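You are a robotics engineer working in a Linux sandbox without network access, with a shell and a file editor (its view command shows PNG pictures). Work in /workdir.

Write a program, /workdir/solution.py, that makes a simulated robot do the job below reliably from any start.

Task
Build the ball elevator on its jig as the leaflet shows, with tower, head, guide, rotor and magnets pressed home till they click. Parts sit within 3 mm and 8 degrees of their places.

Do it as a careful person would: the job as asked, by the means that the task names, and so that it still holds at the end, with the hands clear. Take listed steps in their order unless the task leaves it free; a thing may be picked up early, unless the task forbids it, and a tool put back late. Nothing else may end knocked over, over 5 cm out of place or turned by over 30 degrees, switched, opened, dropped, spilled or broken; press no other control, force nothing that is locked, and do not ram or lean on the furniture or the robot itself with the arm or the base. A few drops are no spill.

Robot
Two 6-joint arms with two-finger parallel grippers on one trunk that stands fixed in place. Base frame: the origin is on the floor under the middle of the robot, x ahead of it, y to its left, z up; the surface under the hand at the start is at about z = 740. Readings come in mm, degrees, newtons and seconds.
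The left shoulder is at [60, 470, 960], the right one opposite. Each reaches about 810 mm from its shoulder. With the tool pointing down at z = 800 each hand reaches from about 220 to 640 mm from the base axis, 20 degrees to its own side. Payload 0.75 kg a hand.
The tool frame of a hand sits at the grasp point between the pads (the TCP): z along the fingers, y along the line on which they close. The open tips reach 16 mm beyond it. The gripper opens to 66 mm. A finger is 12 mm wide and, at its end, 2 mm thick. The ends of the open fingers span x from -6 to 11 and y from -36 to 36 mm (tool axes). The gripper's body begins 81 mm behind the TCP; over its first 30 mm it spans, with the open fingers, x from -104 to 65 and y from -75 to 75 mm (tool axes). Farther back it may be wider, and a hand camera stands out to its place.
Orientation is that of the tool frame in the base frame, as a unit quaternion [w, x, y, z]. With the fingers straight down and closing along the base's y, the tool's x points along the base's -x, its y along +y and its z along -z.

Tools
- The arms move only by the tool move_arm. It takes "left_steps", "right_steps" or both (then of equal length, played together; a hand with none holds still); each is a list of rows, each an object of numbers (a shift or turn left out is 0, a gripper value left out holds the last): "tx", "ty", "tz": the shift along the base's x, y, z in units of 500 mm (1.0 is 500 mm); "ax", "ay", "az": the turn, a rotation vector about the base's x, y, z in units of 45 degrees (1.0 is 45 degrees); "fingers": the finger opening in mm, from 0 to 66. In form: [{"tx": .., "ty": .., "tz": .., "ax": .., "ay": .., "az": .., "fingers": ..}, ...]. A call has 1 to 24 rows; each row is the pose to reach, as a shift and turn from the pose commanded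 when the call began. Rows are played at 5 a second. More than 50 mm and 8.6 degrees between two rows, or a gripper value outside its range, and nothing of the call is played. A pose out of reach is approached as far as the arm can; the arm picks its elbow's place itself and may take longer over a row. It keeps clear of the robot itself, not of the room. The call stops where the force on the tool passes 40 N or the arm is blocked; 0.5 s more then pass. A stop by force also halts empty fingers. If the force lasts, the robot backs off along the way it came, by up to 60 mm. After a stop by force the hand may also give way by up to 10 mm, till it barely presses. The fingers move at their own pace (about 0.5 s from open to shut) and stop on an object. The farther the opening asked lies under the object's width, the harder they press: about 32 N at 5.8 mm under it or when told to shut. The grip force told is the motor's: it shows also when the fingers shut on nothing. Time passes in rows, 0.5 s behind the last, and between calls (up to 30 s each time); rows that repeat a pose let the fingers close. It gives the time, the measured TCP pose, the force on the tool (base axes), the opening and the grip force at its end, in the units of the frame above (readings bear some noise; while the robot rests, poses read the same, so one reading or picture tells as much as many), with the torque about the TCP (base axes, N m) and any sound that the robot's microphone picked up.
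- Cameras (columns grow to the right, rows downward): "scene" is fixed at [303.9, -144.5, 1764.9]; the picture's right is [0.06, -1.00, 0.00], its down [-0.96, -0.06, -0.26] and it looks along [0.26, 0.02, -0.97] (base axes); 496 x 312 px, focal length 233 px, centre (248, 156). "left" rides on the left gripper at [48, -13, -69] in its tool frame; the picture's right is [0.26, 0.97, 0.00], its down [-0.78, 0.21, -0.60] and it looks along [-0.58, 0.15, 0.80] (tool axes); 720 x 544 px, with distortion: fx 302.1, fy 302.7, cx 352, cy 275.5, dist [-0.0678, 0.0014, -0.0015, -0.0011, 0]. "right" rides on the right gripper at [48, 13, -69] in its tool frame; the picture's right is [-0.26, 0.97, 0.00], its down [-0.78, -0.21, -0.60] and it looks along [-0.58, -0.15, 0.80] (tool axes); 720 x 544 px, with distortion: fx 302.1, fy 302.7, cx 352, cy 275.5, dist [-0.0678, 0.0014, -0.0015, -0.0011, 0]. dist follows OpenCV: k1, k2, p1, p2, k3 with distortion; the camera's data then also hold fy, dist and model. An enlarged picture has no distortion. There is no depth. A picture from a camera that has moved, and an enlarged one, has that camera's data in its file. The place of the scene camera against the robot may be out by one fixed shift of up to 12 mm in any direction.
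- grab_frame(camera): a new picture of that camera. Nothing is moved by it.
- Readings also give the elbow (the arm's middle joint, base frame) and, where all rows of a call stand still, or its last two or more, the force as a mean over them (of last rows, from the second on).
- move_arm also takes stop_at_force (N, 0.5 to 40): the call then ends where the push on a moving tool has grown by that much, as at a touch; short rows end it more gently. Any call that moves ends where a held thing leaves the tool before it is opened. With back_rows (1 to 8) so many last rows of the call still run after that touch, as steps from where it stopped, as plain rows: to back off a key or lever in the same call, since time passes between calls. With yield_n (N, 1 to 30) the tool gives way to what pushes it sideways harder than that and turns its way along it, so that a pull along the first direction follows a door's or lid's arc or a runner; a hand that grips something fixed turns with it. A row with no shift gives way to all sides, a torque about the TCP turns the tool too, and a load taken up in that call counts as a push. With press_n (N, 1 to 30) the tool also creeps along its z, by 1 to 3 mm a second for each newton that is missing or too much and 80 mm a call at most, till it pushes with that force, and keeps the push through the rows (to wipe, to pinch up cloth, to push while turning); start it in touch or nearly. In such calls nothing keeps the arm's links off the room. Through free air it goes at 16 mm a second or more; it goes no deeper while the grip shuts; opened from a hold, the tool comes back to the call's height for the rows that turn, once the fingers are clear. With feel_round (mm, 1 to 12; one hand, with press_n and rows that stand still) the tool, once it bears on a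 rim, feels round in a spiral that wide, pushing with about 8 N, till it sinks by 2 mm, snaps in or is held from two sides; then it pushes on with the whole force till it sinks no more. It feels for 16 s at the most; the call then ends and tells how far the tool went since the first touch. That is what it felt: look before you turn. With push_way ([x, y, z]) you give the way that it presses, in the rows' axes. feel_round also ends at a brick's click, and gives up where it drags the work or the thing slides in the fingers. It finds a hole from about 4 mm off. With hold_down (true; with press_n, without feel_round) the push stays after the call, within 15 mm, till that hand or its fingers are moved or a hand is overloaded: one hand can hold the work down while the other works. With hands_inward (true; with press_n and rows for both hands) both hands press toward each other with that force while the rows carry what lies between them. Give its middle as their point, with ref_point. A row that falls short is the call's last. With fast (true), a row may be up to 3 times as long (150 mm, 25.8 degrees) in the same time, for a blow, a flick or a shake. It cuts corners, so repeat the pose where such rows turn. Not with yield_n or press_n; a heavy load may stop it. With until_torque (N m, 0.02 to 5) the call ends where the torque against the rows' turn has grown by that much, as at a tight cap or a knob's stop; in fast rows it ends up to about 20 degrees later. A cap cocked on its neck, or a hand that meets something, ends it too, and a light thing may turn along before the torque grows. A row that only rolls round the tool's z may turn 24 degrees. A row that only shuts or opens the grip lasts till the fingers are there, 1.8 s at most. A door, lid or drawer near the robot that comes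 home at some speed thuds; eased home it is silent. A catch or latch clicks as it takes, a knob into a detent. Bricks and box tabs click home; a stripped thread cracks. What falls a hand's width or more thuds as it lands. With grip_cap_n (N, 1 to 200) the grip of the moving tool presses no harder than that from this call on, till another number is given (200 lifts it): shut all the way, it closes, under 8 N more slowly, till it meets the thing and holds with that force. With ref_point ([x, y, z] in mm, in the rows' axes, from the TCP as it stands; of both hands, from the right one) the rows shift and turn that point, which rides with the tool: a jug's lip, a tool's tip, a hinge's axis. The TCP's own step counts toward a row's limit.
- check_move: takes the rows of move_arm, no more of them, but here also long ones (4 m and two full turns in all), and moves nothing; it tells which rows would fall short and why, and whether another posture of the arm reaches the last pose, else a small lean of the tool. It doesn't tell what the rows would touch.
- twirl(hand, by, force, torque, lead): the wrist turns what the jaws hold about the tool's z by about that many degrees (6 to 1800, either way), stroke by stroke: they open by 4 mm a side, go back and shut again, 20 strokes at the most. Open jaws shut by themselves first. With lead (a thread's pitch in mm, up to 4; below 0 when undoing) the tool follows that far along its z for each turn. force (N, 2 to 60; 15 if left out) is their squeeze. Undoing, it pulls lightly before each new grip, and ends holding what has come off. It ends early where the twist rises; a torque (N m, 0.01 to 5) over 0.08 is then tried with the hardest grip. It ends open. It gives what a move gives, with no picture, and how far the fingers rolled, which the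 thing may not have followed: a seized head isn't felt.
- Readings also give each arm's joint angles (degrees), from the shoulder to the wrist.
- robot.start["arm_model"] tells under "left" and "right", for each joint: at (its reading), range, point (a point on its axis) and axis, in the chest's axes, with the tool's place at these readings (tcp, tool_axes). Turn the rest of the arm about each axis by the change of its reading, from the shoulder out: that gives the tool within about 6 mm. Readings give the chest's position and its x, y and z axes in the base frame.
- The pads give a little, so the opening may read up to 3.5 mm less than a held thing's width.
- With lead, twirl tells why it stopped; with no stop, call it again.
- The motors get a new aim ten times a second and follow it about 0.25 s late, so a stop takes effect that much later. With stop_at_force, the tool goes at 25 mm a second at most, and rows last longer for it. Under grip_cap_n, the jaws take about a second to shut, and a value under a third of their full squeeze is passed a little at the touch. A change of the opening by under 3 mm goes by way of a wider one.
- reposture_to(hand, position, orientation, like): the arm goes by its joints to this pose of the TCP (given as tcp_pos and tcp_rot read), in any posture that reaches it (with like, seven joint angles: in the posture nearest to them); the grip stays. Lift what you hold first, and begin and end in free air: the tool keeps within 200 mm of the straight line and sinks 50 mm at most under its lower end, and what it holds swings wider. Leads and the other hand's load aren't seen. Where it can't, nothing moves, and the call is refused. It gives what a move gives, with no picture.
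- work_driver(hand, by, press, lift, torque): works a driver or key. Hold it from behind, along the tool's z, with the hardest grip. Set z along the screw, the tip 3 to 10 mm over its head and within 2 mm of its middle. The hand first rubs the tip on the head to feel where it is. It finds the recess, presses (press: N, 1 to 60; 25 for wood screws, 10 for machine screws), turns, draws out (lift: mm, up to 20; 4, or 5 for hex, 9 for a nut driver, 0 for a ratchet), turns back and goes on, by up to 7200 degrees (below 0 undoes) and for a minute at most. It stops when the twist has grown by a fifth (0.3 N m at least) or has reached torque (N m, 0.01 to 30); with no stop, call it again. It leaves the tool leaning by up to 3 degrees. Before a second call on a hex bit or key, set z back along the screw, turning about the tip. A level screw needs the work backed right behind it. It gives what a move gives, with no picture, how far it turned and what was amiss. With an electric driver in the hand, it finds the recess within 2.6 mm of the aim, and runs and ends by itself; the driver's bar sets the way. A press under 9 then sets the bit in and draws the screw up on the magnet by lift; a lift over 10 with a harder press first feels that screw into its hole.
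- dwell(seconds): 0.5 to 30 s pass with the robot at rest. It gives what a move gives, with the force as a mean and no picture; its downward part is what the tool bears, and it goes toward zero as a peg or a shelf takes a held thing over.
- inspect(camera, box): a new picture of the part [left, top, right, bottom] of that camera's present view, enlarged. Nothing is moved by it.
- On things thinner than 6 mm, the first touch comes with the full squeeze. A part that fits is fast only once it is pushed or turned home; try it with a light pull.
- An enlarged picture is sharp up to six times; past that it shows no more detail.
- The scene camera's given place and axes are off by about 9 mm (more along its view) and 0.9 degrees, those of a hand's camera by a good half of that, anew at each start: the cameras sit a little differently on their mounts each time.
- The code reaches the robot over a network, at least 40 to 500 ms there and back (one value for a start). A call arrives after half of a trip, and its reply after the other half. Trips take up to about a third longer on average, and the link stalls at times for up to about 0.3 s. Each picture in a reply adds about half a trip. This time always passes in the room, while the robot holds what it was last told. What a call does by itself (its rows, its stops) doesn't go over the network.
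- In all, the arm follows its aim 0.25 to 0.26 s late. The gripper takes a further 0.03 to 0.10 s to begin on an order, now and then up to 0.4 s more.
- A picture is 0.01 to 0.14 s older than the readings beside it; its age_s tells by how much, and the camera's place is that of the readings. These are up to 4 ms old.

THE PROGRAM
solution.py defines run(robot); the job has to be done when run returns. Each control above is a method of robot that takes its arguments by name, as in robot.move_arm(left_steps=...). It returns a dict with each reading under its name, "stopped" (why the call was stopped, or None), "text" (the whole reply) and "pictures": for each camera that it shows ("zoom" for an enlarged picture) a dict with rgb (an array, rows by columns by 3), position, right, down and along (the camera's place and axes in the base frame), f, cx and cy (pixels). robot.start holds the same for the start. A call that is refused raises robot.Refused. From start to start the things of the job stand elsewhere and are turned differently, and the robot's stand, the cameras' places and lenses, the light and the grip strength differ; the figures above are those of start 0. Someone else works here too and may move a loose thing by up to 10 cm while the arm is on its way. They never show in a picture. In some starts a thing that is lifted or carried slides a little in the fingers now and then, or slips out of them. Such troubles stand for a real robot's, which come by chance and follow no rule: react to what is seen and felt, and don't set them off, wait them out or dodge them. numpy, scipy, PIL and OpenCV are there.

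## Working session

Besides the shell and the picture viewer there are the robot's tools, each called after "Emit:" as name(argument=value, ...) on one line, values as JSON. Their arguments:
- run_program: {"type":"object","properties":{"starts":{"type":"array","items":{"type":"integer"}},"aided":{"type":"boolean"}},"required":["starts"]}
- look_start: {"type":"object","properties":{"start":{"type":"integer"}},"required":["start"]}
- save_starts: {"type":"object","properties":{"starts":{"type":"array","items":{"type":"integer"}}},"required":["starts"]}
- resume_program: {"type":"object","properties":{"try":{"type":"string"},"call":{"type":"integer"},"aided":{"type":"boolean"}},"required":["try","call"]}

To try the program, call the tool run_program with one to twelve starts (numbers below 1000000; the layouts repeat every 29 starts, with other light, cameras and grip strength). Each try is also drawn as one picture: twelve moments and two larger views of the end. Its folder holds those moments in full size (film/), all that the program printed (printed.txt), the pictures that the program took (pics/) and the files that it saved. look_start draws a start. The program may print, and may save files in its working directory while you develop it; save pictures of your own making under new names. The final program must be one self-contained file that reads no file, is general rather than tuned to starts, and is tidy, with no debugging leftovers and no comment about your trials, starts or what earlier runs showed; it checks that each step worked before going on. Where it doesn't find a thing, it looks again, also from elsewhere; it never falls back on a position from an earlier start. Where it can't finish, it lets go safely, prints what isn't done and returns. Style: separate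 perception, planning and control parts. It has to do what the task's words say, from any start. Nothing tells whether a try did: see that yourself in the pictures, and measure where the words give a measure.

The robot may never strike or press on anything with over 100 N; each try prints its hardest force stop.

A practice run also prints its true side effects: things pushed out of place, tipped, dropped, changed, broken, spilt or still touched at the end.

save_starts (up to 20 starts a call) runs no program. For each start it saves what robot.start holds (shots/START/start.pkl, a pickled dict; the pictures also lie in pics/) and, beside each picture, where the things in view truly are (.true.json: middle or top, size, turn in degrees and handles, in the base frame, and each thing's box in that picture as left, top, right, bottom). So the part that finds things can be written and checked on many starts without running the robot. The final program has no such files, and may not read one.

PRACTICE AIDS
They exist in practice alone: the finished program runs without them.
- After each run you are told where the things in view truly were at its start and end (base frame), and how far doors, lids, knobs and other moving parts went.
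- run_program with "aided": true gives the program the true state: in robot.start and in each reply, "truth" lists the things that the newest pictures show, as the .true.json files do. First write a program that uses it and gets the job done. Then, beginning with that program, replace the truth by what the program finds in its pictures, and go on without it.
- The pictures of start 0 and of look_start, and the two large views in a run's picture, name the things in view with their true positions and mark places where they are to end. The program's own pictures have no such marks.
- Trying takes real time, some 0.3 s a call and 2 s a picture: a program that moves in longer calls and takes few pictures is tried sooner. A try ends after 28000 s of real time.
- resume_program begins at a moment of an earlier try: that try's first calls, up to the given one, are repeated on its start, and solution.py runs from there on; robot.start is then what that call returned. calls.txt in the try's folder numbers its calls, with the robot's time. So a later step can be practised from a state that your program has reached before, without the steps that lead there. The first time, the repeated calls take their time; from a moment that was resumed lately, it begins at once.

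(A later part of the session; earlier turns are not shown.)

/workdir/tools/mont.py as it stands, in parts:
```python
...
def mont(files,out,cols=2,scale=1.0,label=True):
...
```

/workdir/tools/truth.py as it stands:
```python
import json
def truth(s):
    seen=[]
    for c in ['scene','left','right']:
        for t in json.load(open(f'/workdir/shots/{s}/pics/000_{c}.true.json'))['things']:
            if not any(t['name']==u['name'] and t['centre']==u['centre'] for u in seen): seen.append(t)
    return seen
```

```bash
cd /workdir && cat src/50_space.py src/60_control.py tools/dev.py tools/build.sh
```

```text
# ======================================================================================================
# Planning: free space, paths and places to look from
# ======================================================================================================

def blocks(*sizes, turns=(0,)):
    """Boxes (x0, x1, y0, y1, z0, z1), each repeated at these turns about z, as their poses and half sizes."""
    sizes = np.reshape(sizes, (-1, 3, 2))
    return [(turn(Z * angle) @ pose(size.mean(1)), np.ptp(size, axis=1) / 2) for size in sizes for angle in turns]


TRAY_BULK = blocks((-110, 110, -110, 110, -20, 4)) + blocks((107, 110, -110, 110, 0, 10), turns=(0, 90, 180, 270))
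BULK = {
    "jig": blocks((-75, 75, -55, 55, 0, 9)) + blocks((45, 75, -55, 55, 0, 14), (-75, 75, 29.5, 55, 0, 14), turns=(0, 180)),
    "foot": blocks((-34, 45, -29, 29, 0, 14), (-45, -34, -20, 20, 0, 14)),
    "tower": blocks((-14.5, 14.5, -21, 21, 0, 62.3), (-10, 10, -14, 14, -9.3, 0)),
    "cover": blocks((0, 2.7, -13, 13, 0, 34), (0, 9.4, -13, 13, 23.4, 34)),
    "motor": blocks((0, 13.5, -8, 8, -8, 8), (13.5, 33.4, -10, 10, -8, 8), (-10.3, 0, -2, 2, -2, 2)),
    "head": blocks((-11.5, 11.5, -21, 21, -8, 20), (-14, 12.5, -17, 17, 20, 38), (-21.5, 15, -16, 24, 38, 56.8)),
    "guide": blocks((-20, 10, -7.5, 5.9, 0, 13.2), (-27, -16, -14, 0, 0, 13.2), (-31, -22, -28, -12, 0, 13.2),
                    (-8, 8, -4, 4, -8, 0)),
    "rotor": blocks((0, 42, -5, 5, 0, 9.6), (40.5, 55.5, -7.5, 7.5, 0, 9.6), (0, 8, -5, 5, 0, 22.7), turns=(0, 120, 240)),
    "magnet": blocks((-5, 5, -5, 5, 0, 15)),
    "dark tray": TRAY_BULK + blocks((56, 71, 36, 75, 0, 19)),
    "white tray": TRAY_BULK + blocks((26, 92, 38, 90, 0, 13), *((x - 8, x + 8, y - 8, y + 8, 0, 8) for x, y in RINGS)),
    "leaflet": [(shift(48 * side, 0, 132) @ turn(Y * -20 * side) @ shift(-15 * side), np.array([15, 210, 141]))
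                for side in (-1, 1)],
}
PLATFORM = (pose((0, 0, 700)), np.array([178, 640, 136]))
FAR = 40.0


def finger_points():
    """Points all over one finger's end."""
    tip, root = FINGER_END[[0, 7]], FINGER_END[[8, 15]]
    points = []
    for share in (0, 0.06, 0.13, 0.22, 0.33, 0.46, 0.62, 0.8, 1):
        low, high = tip + share * (root - tip)
        xs, ys = (np.linspace(low[k], high[k], int((high[k] - low[k]) / (4.5 + 6 * share)) + 2) for k in (0, 1))
        points += [(x, y, low[2], 0) for x in xs for y in ys if x in xs[[0, -1]] or y in ys[[0, -1]]]
    return np.array(points)


FINGER_BALLS = np.vstack([finger_points(), [(x, 15, -45, 14) for x in (-12, 2, 15)], [(x, 12, -68, 14) for x in (-10, 8)]])
BODY_BALLS = np.array([(-2, y, -91, 21) for y in (-59, -36, -12, 12, 36, 59)] + [(0, 0, z, 36) for z in (-130, -165, -200)]
                      + [(x, y, z, 22) for x, z in ((-93, -114), (-72, -122)) for y in (-8, 8)] + [(-48, 0, -122, 20)])


def hand_balls(limb, opening, load=None):
    """The gripper as balls (x, y, z, radius) in the tool frame, with a load given as its shape and pose in the hand."""
    finger = FINGER_BALLS + (0, opening / 2, 0, 0)
    camera = [np.r_[apply(limb.mount, (0, 0, -14)), 15], np.r_[apply(limb.mount, (0, 22, -6)), 13]]
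    balls = [finger, finger * (1, -1, 1, 1), BODY_BALLS, camera]
    if load is not None:
        balls.append(np.pad(apply(load[1], load[0].skin), ((0, 0), (0, 1))))
    return np.vstack(balls)


def placed(balls, tools):
    """The balls for each of a stack of tool poses."""
    centres = balls[:, :3] @ np.swapaxes(tools[:, :3, :3], 1, 2) + tools[:, None, :3, 3]
    return np.concatenate([centres, np.broadcast_to(balls[:, 3:], centres.shape[:2] + (1,))], -1).astype(np.float32)


def link_balls(places):
    """Upper arm and forearm as balls, for a stack of joint places."""
    share = np.linspace(0, 1, 7)[:, None]
    centres = np.concatenate([places[:, k, None] * (1 - share) + places[:, k + 1, None] * share for k in (1, 2)], 1)
    return np.concatenate([centres, np.broadcast_to(np.repeat([55, 38], 7)[:, None], centres.shape[:2] + (1,))], -1)


def box_distance(points, T, half):
    beyond = np.abs((points - T[:3, 3]) @ T[:3, :3]) - half
    return norm(np.maximum(beyond, 0), axis=-1) + np.minimum(beyond.max(-1), 0)


class Space:
    """What an arm has to keep clear of: the table, the robot's platform, these things, and the other arm's balls."""

    def __init__(self, things, balls=None):
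        self.groups = []
        for boxes in [[PLATFORM]] + [[(thing.T @ T, half) for T, half in BULK[thing.kind]] for thing in things]:
            middles, spans = np.array([T[:3, 3] for T, _ in boxes]), np.array([np.abs(T[:3, :3]) @ h for T, h in boxes])
            self.groups.append(((middles - spans).min(0), (middles + spans).max(0), boxes))
        self.balls = None if balls is None else np.vstack([balls[balls[:, 3] > 0], balls[balls[:, 3] == 0][::2] + (0, 0, 0, 3)])

    def gaps(self, balls, enough=FAR):
        """The clearance of each ball; more than enough isn't told."""
        flat = balls.reshape(-1, 4)
        (x, y, z), reach = np.ascontiguousarray(flat[:, :3].T), flat[:, 3] + enough
        gaps = np.minimum(z - flat[:, 3] - TABLE, enough)
        for low, high, boxes in self.groups:
            near = np.flatnonzero((z - reach < high[2]) & (x + reach > low[0]) & (x - reach < high[0])
                                  & (y + reach > low[1]) & (y - reach < high[1]))
            if len(near):
                distance = np.min([box_distance(flat[near, :3], T, half) for T, half in boxes], 0)
                gaps[near] = np.minimum(gaps[near], distance - flat[near, 3])
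        if self.balls is not None:
            for radius in np.unique(self.balls[:, 3]):
                centres = self.balls[self.balls[:, 3] == radius, :3]
                near = np.flatnonzero((y + reach + radius > centres[:, 1].min()) & (y - reach - radius < centres[:, 1].max())
                                      & (z + reach + radius > centres[:, 2].min()))
                distance = cKDTree(centres).query(flat[near, :3])[0] - radius
                gaps[near] = np.minimum(gaps[near], distance - flat[near, 3])
        return gaps.reshape(balls.shape[:-1])

    def clearance(self, limb, postures, balls, enough=FAR):
        """The least clearance of the arm in each posture; its bulky parts are asked to keep a little more."""
        tools, places, _ = limb.links(np.atleast_2d(postures))
        hand = placed(balls, tools)
        both = np.concatenate([hand, np.float32(link_balls(places)[:, 4:])], 1)
        extra = 0.3 * both[0, :, 3]
        both[..., 3] += extra
        housing = hand[:, balls[:, 0] < -60]
        forearm = unit(places[:, 2] - places[:, 3])[:, None]
        away = housing[..., :3] - places[:, None, 3]
        own = norm(away - forearm * np.maximum((away * forearm).sum(-1, keepdims=True), 0), axis=-1) - housing[..., 3]
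        return np.where(own.min(1) < 42, -1.0, self.gaps(both, enough).min(1))


def arm_balls(limb, q, balls):
    """A whole arm as balls in the base frame."""
    tools, places, _ = limb.links(q[None])
    return np.vstack([placed(balls, tools)[0], link_balls(places)[0]])


def joined(stations, step):
    """Postures along straight joint moves through the stations, so close that the hand moves about step mm."""
    path = [stations[0][None]]
    for a, b in zip(stations, stations[1:]):
        count = int(np.abs(b - a) @ (9, 9, 7, 3, 3.5, 1.8) / 1.5 / step) + 1
        path.append(a + (b - a) * np.arange(1, count + 1)[:, None] / count)
    return np.vstack(path)


def straight(limb, start, end, step=2.0):
    """Postures that take the tool along a straight line from one pose to another."""
    change = difference(start, end)
    shares = np.linspace(0, 1, int(max(norm(change[:3]), 2 * norm(change[3:])) / step) + 2)
    return limb.posture(np.array([nudged(start, change * share) for share in shares]))


def find_path(limb, start, goal, balls, space, margin=22.0):
    """Stations of a free way between two postures, or None. It tries the direct way, then ever higher ones."""
    ends = np.minimum(space.clearance(limb, [start, goal], balls, margin), margin) - 1.5
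    tips = limb.tool(np.array([start, goal]))[:, :3, 3]

    def free(stations):
        path = joined(stations, 10)
        away = norm(limb.tool(path)[:, None, :3, 3] - tips, axis=-1)
        needed = np.minimum((ends + 0.2 * away).min(1), margin - 1)
        return (space.clearance(limb, path, balls, margin) >= needed).all()

    def raised(q, by):
        return np.clip(q + np.multiply(by, (0, -1, 0.3, 0, 0, 0)), JOINT_LOW - 6, JOINT_HIGH + 6)

    ways = [[]] + [[raised(start, a), raised(goal, b)] for a, b in
                   sorted(itertools.product((0, 6, 14, 25, 40), repeat=2), key=sum)[1:]]
    chance = np.random.default_rng(0)
    for _ in range(60):
        between = start + (goal - start) * chance.uniform(0, 1, 6)
        between[[1, 2, 4]] = chance.uniform((-35, 80, 30), (10, 120, 85))
        ways.append([raised(start, chance.uniform(0, 25)), between, raised(goal, chance.uniform(0, 25))])
    return next(([start] + way + [goal] for way in ways if free([start] + way + [goal])), None)


def lookouts(limb, target, directions, distances, rolls=range(0, 360, 30)):
    """Postures in which the camera sees the target clear of the fingers, and the direction to the camera in each."""
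    directions = np.reshape(directions, (-1, 1, 1, 3))
    sights = poses(target + directions * np.reshape(distances, (-1, 1, 1)), axes_from(-directions, (0.6, 0.8, 0.01)))
    aside = turn(X * -22) @ inverse(limb.mount)
    postures = limb.posture(sights @ poses(np.zeros(3), spin(2, np.array(rolls, float))) @ aside)
    good = limb.room(postures) > 3
    return postures[good], np.broadcast_to(directions, good.shape + (3,))[good]


def effort(a, b):
    """About how many seconds a move between postures takes."""
    return norm((a - b) * (1.5, 1.5, 1.2, 0.8, 1, 0.8), axis=-1) / 40


def first_clear(limb, postures, costs, balls, space, margin):
    """The index of the cheapest posture that keeps the margin, or None."""
    order = np.argsort(costs)
    for batch in np.array_split(order, len(order) // 60 + 1):
        if len(batch):
            clear = space.clearance(limb, postures[batch], balls, margin + 1) >= margin
            if clear.any():
                return batch[clear.argmax()]
    return None


# ======================================================================================================
# Control: moving the soft arms, and taking pictures
# ======================================================================================================

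class Setback(Exception):
    """A step didn't go as planned."""


SAG = np.array([0, 0.13, 0.14, 0.56, 0.25, 0])          # degrees that a joint sinks per N m of the arm's weight
STICK = np.array([0.14, 0.8, 0.28, 0.12, 0.1, 0.12])    # degrees that a joint trails its aim through friction
STIFFNESS = np.array([2.0, 4.3, 4.5, 1.3, 1.5, 0.3])    # N m per degree
WIDE_OPEN = 66.0


def camera_pose(picture):
    u, _, v = np.linalg.svd(np.stack([picture["right"], picture["down"], picture["along"]], 1))
    return pose(picture["position"], u @ v)


class Arm:
    """What one arm reads, what it was last told, and what it holds."""

    def __init__(self, hand, start):
        self.hand = hand
        self.limb = Limb(hand, np.round(np.add(start["chest position"], start["arm_model"][hand]["point"][1])))
        self.read(start)
        self.aim = self.reading - 0.8 * SAG * self.limb.loads(self.reading)
        self.lens = {key: value for key, value in start["pictures"][hand].items() if key != "rgb"}
        self.picture_size = np.array(start["pictures"][hand]["rgb"].shape[1::-1])
        self.limb.told_mount = inverse(self.limb.tool(self.reading)) @ camera_pose(self.lens)
        self.held, self.in_hand = None, None

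    def read(self, reply):
        """Takes the readings; the joint angles are sharpened with the tool's pose, which is told more finely."""
        angles = np.delete(reply[self.hand + "_joint angles"], 2)
        told = pose(reply[self.hand + "_tcp_pos"], Rotation.from_quat(np.roll(reply[self.hand + "_tcp_rot"], -1)).as_matrix())
        J = self.limb.rates(angles)
        self.reading = angles + np.linalg.solve(J.T @ J + 2 * np.eye(6), J.T @ difference(self.limb.tool(angles), told))
        self.opening = reply[self.hand + "_gripper_width"]
        self.force = np.array(reply.get(self.hand + "_mean force", reply[self.hand + "_contact_force"]))

    @property
    def q(self):
        return self.limb.true(self.reading)

    @property
    def tool(self):
        return self.limb.tool(self.q)

    def balls(self):
        return hand_balls(self.limb, self.opening, None if self.held is None else (self.held.shape, self.in_hand))

    def resting_aim(self, postures):
        """The aims under which the joints stay in these postures without straining against their friction."""
        readings = self.limb.reading(postures)
        return readings - SAG * self.limb.loads(readings)

    def aims_along(self, path, speed):
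        """Aims, one for each row, that take the arm along a dense path and leave it at rest there."""
        tools = self.limb.tool(path)
        turns = Rotation.from_matrix(tools[1:, :3, :3] @ np.swapaxes(tools[:-1, :3, :3], 1, 2)).magnitude() / RAD
        shifts, steps = norm(np.diff(tools[:, :3, 3], axis=0), axis=1), np.diff(path, axis=0)
        progress = np.r_[0, np.cumsum(np.max([shifts / speed * 5, turns / 6.5, np.abs(steps).max(1) / 11], 0) + 1e-9)]
        count = int(progress[-1]) + 2
        paces = np.cumsum(np.r_[0.5, np.ones(count - 2), 0.5])
        rows = np.array([np.interp(paces / paces[-1] * progress[-1], progress, joint) for joint in path.T]).T
        lead, leads = np.zeros(6), []
        for step in np.diff(np.vstack([path[0], rows]), axis=0):
            lead = np.clip(lead + step / 0.06, -1, 1)
            leads.append(lead * STICK)
        aims = self.resting_aim(rows)
        return np.vstack([aims + leads, aims[-1] + leads[-1], aims[-1]])

    def push(self, force, point):
        """What to add to the aim so that the arm pushes with this force (base axes) at this point."""
        _, places, axes = self.limb.links(self.q)
        return np.cross(axes, point - places) @ force / 1000 / STIFFNESS


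class Rig:
    """Both arms and their cameras."""

    def __init__(self, robot):
        self.robot, self.arms = robot, {hand: Arm(hand, robot.start) for hand in HANDS}
        self.clicks = 0

    def other(self, arm):
        return self.arms[other_hand(arm.hand)]

    def take(self, reply):
        for arm in self.arms.values():
            arm.read(reply)
        self.clicks += "click" in reply["text"]
        return reply

    def play(self, aims, fingers=None, **options):
        """Plays rows of joint aims ({arm: rows}); steps that are too long for a row are split."""
        count = max(len(rows) for rows in aims.values())
        aims = {arm: np.vstack([arm.aim, rows] + [rows[-1]] * (count - len(rows))) for arm, rows in aims.items()}
        parts = np.ones(count, int)
        for arm, rows in aims.items():
            tools = arm.limb.tool(rows)
            sizes = np.array([gap(a, b) for a, b in zip(tools, tools[1:])])
            parts = np.maximum(parts, np.ceil((sizes / (47, 8.2)).max(1)).astype(int))
        times = np.concatenate([k + np.arange(1, n + 1) / n for k, n in enumerate(parts)])
        for chunk in np.array_split(times, (len(times) + 23) // 24):
            steps = {}
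            for arm, rows in aims.items():
                rows = np.array([np.interp(chunk, np.arange(count + 1), joint) for joint in rows.T]).T
                steps[arm.hand + "_steps"] = self.steps(arm, rows, fingers)
                arm.aim = rows[-1]
            reply = self.take(self.robot.move_arm(**steps, **options))
            if reply["stopped"]:
                for arm in aims:
                    arm.aim = arm.reading - 0.8 * SAG * arm.limb.loads(arm.reading)
                raise Setback(reply["stopped"])

    @staticmethod
    def steps(arm, rows, fingers):
        origin, steps = arm.limb.tool(arm.aim), []
        for T in arm.limb.tool(rows):
            numbers = np.r_[(T[:3, 3] - origin[:3, 3]) / 500, turn_of(T @ inverse(origin)) / 45].round(7).tolist()
            steps.append(dict(zip(("tx", "ty", "tz", "ax", "ay", "az"), numbers)))
            if fingers is not None:
                steps[-1]["fingers"] = float(fingers)
        return steps

    def follow(self, paths, speed=190.0, fingers=None, free=True):
        """Moves along dense paths ({arm: postures}). In free air, what is missed corrects the belief about the aim."""
        self.play({arm: arm.aims_along(path, speed) for arm, path in paths.items()}, fingers)
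        if free:
            for arm, path in paths.items():
                arm.aim = arm.aim + 0.35 * np.clip(arm.q - path[-1], -3, 3)

    def settle(self, arm, tool, tolerance, point=PAD, tries=5):
        """Corrects the pose till this point of the tool is within the tolerance (mm) of where it should be."""
        goal = arm.limb.posture(tool)
        for _ in range(tries):
            if norm(apply(arm.tool, point) - apply(tool, point)) < tolerance and gap(arm.tool, tool)[1] < 0.3 + tolerance / 2:
                break
            self.follow({arm: joined([arm.q, goal], 5)})

    def grip(self, arm, opening, **options):
        self.play({arm: [arm.aim] * 2}, float(np.clip(opening, 0, WIDE_OPEN)), **options)

    def look(self, arm, target=None, radius=None):
        """A picture from the arm's camera: all that it sees, or enlarged round a ball."""
        lens, size = arm.lens, arm.picture_size
        middle, half = size / 2, size / 2
        if target is not None:
            local = apply(inverse(arm.limb.camera(arm.reading)), target)
            flat = local[:2] / max(local[2], 1.0)
            shrink = 1 + lens["dist"][0] * min(flat @ flat, 3)
            zoom = np.clip(size[1] / 2 / (lens["f"] * radius * norm(local) / max(local[2], 1.0) ** 2), 1, 6)
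            half = size / 2 / zoom
            middle = np.clip((lens["cx"], lens["cy"]) + lens["f"] * shrink * flat, half, size - half)
        box_ = np.rint(np.r_[middle - half, middle + half]).astype(int).tolist()
        picture = self.robot.inspect(camera=arm.hand, box=box_)["pictures"]["zoom"]
        arm.reading = arm.limb.posture(camera_pose(picture) @ inverse(arm.limb.told_mount))
        camera, other = Body(arm.limb.camera(arm.reading)), self.other(arm)
        screens = [Body(inverse(arm.limb.mount), finger_shape(round(arm.opening)), camera),
                   Body(other.tool, finger_shape(round(other.opening))), Body(other.tool, HAND_BODY)]
        return View(picture, camera, arm.limb, arm.reading, screens)

import sys,glob,pickle,time,os
sys.path.insert(0,'/workdir/tools')
for f in sorted(glob.glob('/workdir/src/*.py')): exec(compile(open(f).read(),f,'exec'))
from mont import mont,Image
from views import load,upright
from truth import truth
np.set_printoptions(precision=2,suppress=True,linewidth=200)
def campose(c):
    u,_,v=np.linalg.svd(np.stack([c['right'],c['down'],c['along']],1));return pose(c['position'],u@v)
def draw(view,bodies,others=(),zoom=1,crop=True,size=None):
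    img=cv2.resize(view.rgb,None,fx=zoom,fy=zoom,interpolation=cv2.INTER_CUBIC);allp=[]
    for b in bodies:
        t=Trace(view,b,others,2000)
        if len(t)<8: continue
        t.search(4);_,bel=t.misses(max(2,.45*t.scale));allp.append(t.pixels)
        for p,w in zip(t.pixels,bel): cv2.circle(img,tuple(np.rint(((p+.5)*zoom-.5)*16).astype(int)),18,(255,0,255) if w>.2 else (255,0,0),-1,cv2.LINE_AA,4)
    if crop and allp:
        p=np.vstack(allp);c=(p.min(0)+p.max(0))/2*zoom;r=((p.max(0)-p.min(0)).max()/2+25)*zoom
        im=Image.fromarray(img).crop((int(c[0]-r),int(c[1]-r),int(c[0]+r),int(c[1]+r)))
        return im.resize((size,size),Image.LANCZOS) if size else im
    im=Image.fromarray(img)
    return im.resize((size,int(size*im.height/im.width)),Image.LANCZOS) if size else im

def toolpose(r,h): q=list(r[h+'_tcp_rot']);return pose(r[h+'_tcp_pos'],Rotation.from_quat(q[1:]+q[:1]).as_matrix())
def undist(c):
    K=np.array([[c['f'],0,c['cx']-.5],[0,c['fy'],c['cy']-.5],[0,0,1]]);K2=K.copy();K2[1,1]=c['f']
    return {**c,'rgb':cv2.undistort(c['rgb'],K,np.array(c['dist']),None,K2)}
def plot(series,w=800,h=150,lim=None,label=''):
    im=np.full((h,w,3),255,np.uint8);lo,hi=lim or (min(np.min(s) for s in series),max(np.max(s) for s in series))
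    for g in np.arange(np.ceil(lo),hi,1): im[int((hi-g)/(hi-lo)*(h-1))]=200 if g else 120
    for s,c in zip(series,[(255,0,0),(0,0,255),(0,150,0),(0,0,0),(200,120,0),(200,0,200)]):
        cv2.polylines(im,[np.int32(np.c_[np.linspace(0,w-1,len(s)),(hi-np.asarray(s))/(hi-lo)*(h-1)])],False,c,1,cv2.LINE_AA)
    cv2.putText(im,label,(3,12),0,.45,(0,0,0));im[-1]=0;im[:,-1]=0;return Image.fromarray(im)
#!/bin/bash
# usage: build.sh [extra files appended]
cd /workdir; cat src/*.py "$@" > solution.py; python3 -m py_compile solution.py && wc -l solution.py; rm -rf __pycache__
```

```bash
cd /workdir && ls tmp pics runs/004_start0/pics | head -150; cat tools/views.py tools/truth.py tools/mont.py; cat tools/finger.py | head -60
```

```text
pics:

runs/004_start0/pics:
000_left.json
000_left.png
000_right.json
000_right.png
000_scene.json
000_scene.png
003_right.json
003_right.png
004_zoom.json
004_zoom.png
005_zoom.json
005_zoom.png
006_zoom.json
006_zoom.png
009_right.json
009_right.png
010_zoom.json
010_zoom.png
011_zoom.json
011_zoom.png
012_zoom.json
012_zoom.png
014_right.json
014_right.png
015_zoom.json
015_zoom.png
016_zoom.json
016_zoom.png
017_zoom.json
017_zoom.png
019_right.json
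019_right.png
020_zoom.json
020_zoom.png
021_zoom.json
021_zoom.png
022_zoom.json
022_zoom.png

tmp:
a.png
b.png
fingerposes.pkl
m_cover.png
m_dark.png
m_foot.png
m_guide.png
m_head.png
m_jig.png
m_magnet.png
m_motor.png
m_rotor.png
m_tower.png
m_white.png
o1.txt
poses_cover.pkl
poses_dark.pkl
poses_foot.pkl
poses_guide.pkl
poses_head.pkl
poses_jig.pkl
poses_magnet.pkl
poses_motor.pkl
poses_rotor.pkl
poses_tower.pkl
poses_white.pkl
ps.txt
import pickle,numpy as np,cv2
RUNS={6:'008_start6',8:'008_start8',3:'009_start3',5:'009_start5',11:'009_start11',15:'009_start15'}
def load(s,name):
    return [x for x in pickle.load(open(f'/workdir/runs/{RUNS[s]}/views.pkl','rb')) if name in x[0]]
def upright(c,size=480):
    a=np.degrees(np.arctan2(c['right'][2],-c['down'][2]))
    d=c['along']+c['right']*(360-c['cx'])/c['f']+c['down']*(272-c['cy'])/c['f']
    P=d*200+[0,0,5];u=c['cx']+c['f']*(P@c['right'])/(P@c['along'])-360;v=c['cy']+c['f']*(P@c['down'])/(P@c['along'])-272
    M=cv2.getRotationMatrix2D((360,272),np.degrees(np.arctan2(u,-v)),1);M[:,2]+=[size/2-360,size/2-272]
    return cv2.warpAffine(c['rgb'],M,(size,size),flags=cv2.INTER_CUBIC)
import json
def truth(s):
    seen=[]
    for c in ['scene','left','right']:
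        for t in json.load(open(f'/workdir/shots/{s}/pics/000_{c}.true.json'))['things']:
            if not any(t['name']==u['name'] and t['centre']==u['centre'] for u in seen): seen.append(t)
    return seen
import sys
from PIL import Image, ImageDraw
def mont(files,out,cols=2,scale=1.0,label=True):
    ims=[Image.open(f).convert('RGB') if isinstance(f,str) else f for f in files]
    ims=[i.resize((int(i.width*scale),int(i.height*scale)),Image.LANCZOS) for i in ims]
    w=max(i.width for i in ims);h=max(i.height for i in ims)
    rows=(len(ims)+cols-1)//cols
    M=Image.new('RGB',(w*cols,h*rows))
    for k,i in enumerate(ims):
        M.paste(i,((k%cols)*w,(k//cols)*h))
        if label and isinstance(files[k],str): ImageDraw.Draw(M).text(((k%cols)*w+3,(k//cols)*h+3),files[k].split('/')[-1],fill=(255,0,0))
    M.save(out)
if __name__=='__main__':
    mont(sys.argv[4:],sys.argv[1],int(sys.argv[2]),float(sys.argv[3]))
exec(open('/workdir/tools/dev.py').read())
p=dict(a0=-2.5,a1=8.5,b0=-20,b1=15,i0=-1,i1=2,o0=1,o1=20,zt=16)
def corners(p,w): 
    c=np.vstack([box(p['a0'],p['a1'],p['i0'],p['o0'],p['zt'],p['zt']),box(p['b0'],p['b1'],p['i1'],p['o1'],-30,-30)])+[0,w/2,0]
    return [c,c*[1,-1,1]]
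def mk(p,w):
    S=Shape(corners(p,w),'black',0.7);e=S.edges;k=e[0][:,2]>-18;S.edges=tuple(a[k] for a in e);return S
G=[]
def group(items,h):
    r,c=items[0];M=inverse(toolpose(r,h))@campose(c);cam=Body(M);tie=Tie(cam,(3,.4));P=[]
    for r,c in items:
        w=r[h+'_gripper_width'];P.append((View(undist(c),cam),Body(np.eye(4),mk(p,w)),w))
    best=None
    for d in itertools.product((-3,3),repeat=3):
        cam.local=nudged(M,np.r_[d,0,0,0]);t=fit([P[0][:2]],[cam],[tie],[6,4,3,2,1])[0][0];s=t.support(True)
        if best is None or s>best[0]: best=s,cam.local
    cam.local=best[1];G.append((cam,tie,P,M,h))
for s in range(19):
    r=pickle.load(open(f'shots/{s}/start.pkl','rb'))
    for h in HANDS: group([(r,r['pictures'][h])],h)
own=[(r,c) for k,r,c in pickle.load(open('runs/007_start0/grip.pkl','rb')) if k=='own']
print([r['left_gripper_width'] for r,c in own]);group(own,'left')
keys=list(p)
for reach in(3,2,2,1.5,1,1,.7,.7,.5,.5):
    K=len(keys);H=np.eye(K)*.3;g=np.zeros(K);sup=[];cache={}
    for cam,tie,P,M,h in G:
        for v,b,w in P: b.shape=cache.setdefault(w,None) or mk(p,w);cache[w]=b.shape
        trs=fit([x[:2] for x in P],[cam],[tie],[reach,reach])[0];sup.append(trs[0].support(True))
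        if sup[-1]<.3: continue
        HH=np.zeros((K+6,K+6));gg=np.zeros(K+6);J,m=tie.rows([cam]);HH[K:,K:]+=J.T@J;gg[K:]+=J.T@m
        for tr,(v,b,w) in zip(trs,P):
            m,wt=tr.misses(max(2,.7*reach*tr.scale));J=tr.rates(b);Q=tr.points;f=(16-Q[:,2])/46;sy=np.sign(Q[:,1])
            hi=Q[:,0]>(1-f)*(p['a0']+p['a1'])/2+f*(p['b0']+p['b1'])/2;ou=np.abs(Q[:,1])-w/2>(1-f)*(p['i0']+p['o0'])/2+f*(p['i1']+p['o1'])/2
            Jp=np.stack([J[:,0]*~hi*(1-f),J[:,0]*hi*(1-f),J[:,0]*~hi*f,J[:,0]*hi*f,J[:,1]*sy*~ou*(1-f),J[:,1]*sy*~ou*f,J[:,1]*sy*ou*(1-f),J[:,1]*sy*ou*f,J[:,2]*(1-f)],1)
            A=np.hstack([Jp,-tr.rates(cam)]);W=A.T*(wt*tr.rim*.3);HH+=W@A;gg+=W@m
        X_=HH[:K,K:]@np.linalg.inv(HH[K:,K:]);H+=HH[:K,:K]-X_@HH[K:,:K];g+=gg[:K]-X_@gg[K:]
    for k,d in zip(keys,np.linalg.solve(H,g)): p[k]+=d
    print({k:round(float(v),2) for k,v in p.items()})
print(np.array(sup),np.sqrt(np.diag(np.linalg.inv(H))))
for h in HANDS:
    E=np.array([difference(g[3],g[0].local) for g in G if g[4]==h]);print(h,E.mean(0),E.std(0),np.abs(E).max(0))
P=G[-1][2]
mont([draw(x[0],[x[1]],crop=False) for x in (G[2][2][0],G[5][2][0],P[2],P[-1])],'tmp/a.png',2,1)
```

View /workdir/start0/pics/000_left.png

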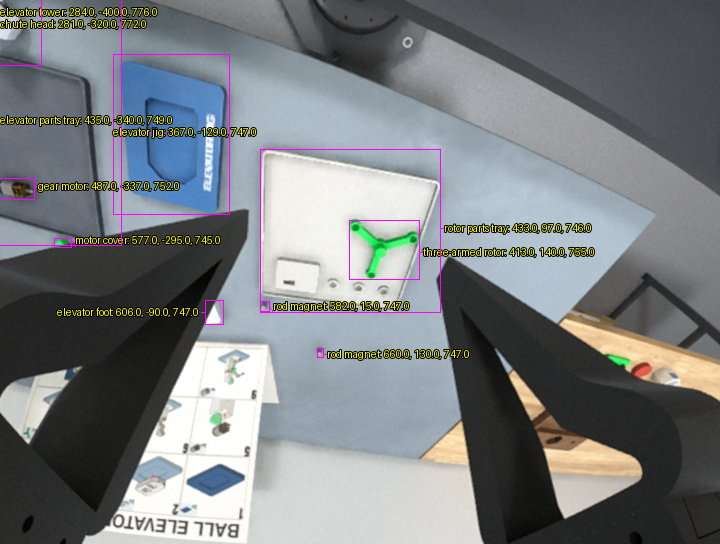

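View /workdir/start0/pics/000_right.png

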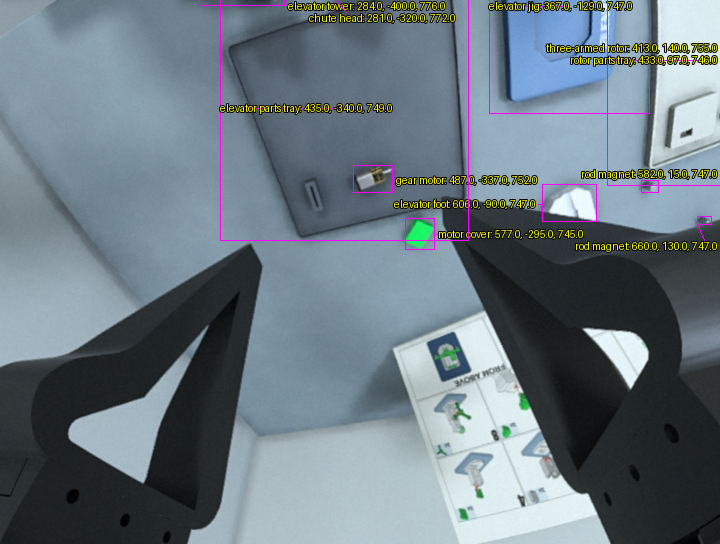

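```bash
cd /workdir && python3 -c "
import sys;sys.path.insert(0,'tools')
from mont import *
fs=[4,5,6,10,11,12,15,16,17,20,21,22]
mont([Image.open(f'runs/004_start0/pics/{k:03d}_zoom.png').rotate(180) for k in fs],'tmp/a.png',4,0.62)
"; cat tools/layouts.py | head -30; python3 -c "
import sys;sys.path.insert(0,'tools')
from truth import truth
for t in truth(0): print(t)
" | cut -c1-330
```

```text
exec(open('/workdir/tools/dev.py').read())
ims=[]
for s in range(19):
    im=np.full((270,430,3),235,np.uint8);k=1/3
    def px(p): p=np.atleast_2d(p);return np.c_[200-p[:,1]*k,310-p[:,0]*k].astype(np.int32)
    T=sorted(truth(s),key=lambda t:-t['size'][0]*t['size'][1])
    for t in T:
        n=t['name'];sx,sy=t['size'][:2]
        if t['tilt']>45: sx=t['size'][2]
        c={'elevator jig':(40,80,220),'elevator parts tray':(120,120,120),'rotor parts tray':(255,255,255),'rod magnet':(255,0,0),'gear motor':(200,150,0),'ball elevator leaflet':(230,200,200)}.get(n,(0,180,0) if n in('motor cover','curved ball guide','three-armed rotor') else (0,0,0))
        P=pose(t['centre'])@turn(Z*t['yaw'])
        cv2.fillPoly(im,[px(apply(P,[[-sx/2,-sy/2,0],[sx/2,-sy/2,0],[sx/2,sy/2,0],[-sx/2,sy/2,0]]))],c)
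        if n=='elevator jig':
            a=px(apply(P,[[0,0,0],[-130,0,0]]));cv2.arrowedLine(im,tuple(a[0]),tuple(a[1]),(255,0,255),2);print(s,t['centre'][:2],t['yaw'],end=' | ')
    for y in(470,-470): cv2.circle(im,tuple(px([60,y])[0]),int(580*k),(150,150,150))
    cv2.putText(im,str(s),(5,20),0,.6,(0,0,0));im[-1]=0;im[:,-1]=0;ims.append(Image.fromarray(im))
mont(ims,'tmp/a.png',4,1)
{'name': 'elevator jig', 'centre': [367.0, -129.0, 747.0], 'size': [150.0, 110.0, 14.0], 'yaw': -178.0, 'tilt': 0, 'foot_top_z': [740.0, 754.0], 'box': [236, 186, 262, 221]}
{'name': 'elevator foot', 'centre': [606.0, -90.0, 747.0], 'size': [90.0, 58.0, 14.0], 'yaw': 22.0, 'tilt': 0, 'foot_top_z': [740.0, 754.0], 'box': [236, 140, 252, 160]}
{'name': 'motor cover', 'centre': [577.0, -295.0, 745.0], 'size': [10.0, 26.0, 34.0], 'yaw': 143.0, 'tilt': 90, 'foot_top_z': [740.0, 750.0], 'box': [284, 155, 293, 164]}
{'name': 'gear motor', 'centre': [487.0, -337.0, 752.0], 'size': [16.0, 20.0, 44.0], 'yaw': -30.0, 'tilt': 90, 'foot_top_z': [744.0, 760.0], 'box': [293, 177, 303, 181]}
{'name': 'elevator tower', 'centre': [284.0, -400.0, 776.0], 'size': [29.0, 42.0, 72.0], 'yaw': 149.0, 'tilt': 0, 'foot_top_z': [740.0, 812.0], 'box': [306, 222, 322, 234]}
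{'name': 'chute head', 'centre': [281.0, -320.0, 772.0], 'size': [36.0, 45.0, 65.0], 'yaw': -33.0, 'tilt': 0, 'foot_top_z': [740.0, 805.0], 'box': [288, 220, 302, 234]}
{'name': 'curved ball guide', 'centre': [601.0, -178.0, 753.0], 'size': [40.0, 34.0, 21.0], 'yaw': -7.0, 'tilt': 53, 'foot_top_z': [726.0, 781.0], 'box': [259, 147, 266, 158]}
{'name': 'three-armed rotor', 'centre': [413.0, 140.0, 755.0], 'size': [87.0, 98.0, 23.0], 'yaw': 66.0, 'tilt': 0, 'foot_top_z': [744.0, 767.0], 'box': [186, 175, 198, 194]}
{'name': 'rod magnet', 'centre': [582.0, 15.0, 747.0], 'size': [10.0, 10.0, 15.0], 'yaw': 10.0, 'tilt': 0, 'foot_top_z': [740.0, 755.0]}
{'name': 'rod magnet', 'centre': [660.0, 130.0, 747.0], 'size': [10.0, 10.0, 15.0], 'yaw': 33.0, 'tilt': 0, 'foot_top_z': [740.0, 755.0]}
{'name': 'elevator parts tray', 'centre': [435.0, -340.0, 749.0], 'size': [220.0, 220.0, 19.0], 'yaw': -90.0, 'tilt': 0, 'foot_top_z': [740.0, 759.0], 'box': [272, 165, 324, 218]}
{'name': 'rotor parts tray', 'centre': [433.0, 97.0, 746.0], 'size': [220.0, 220.0, 13.0], 'yaw': -81.0, 'tilt': 0, 'foot_top_z': [740.0, 753.0], 'box': [175, 159, 226, 210]}
```

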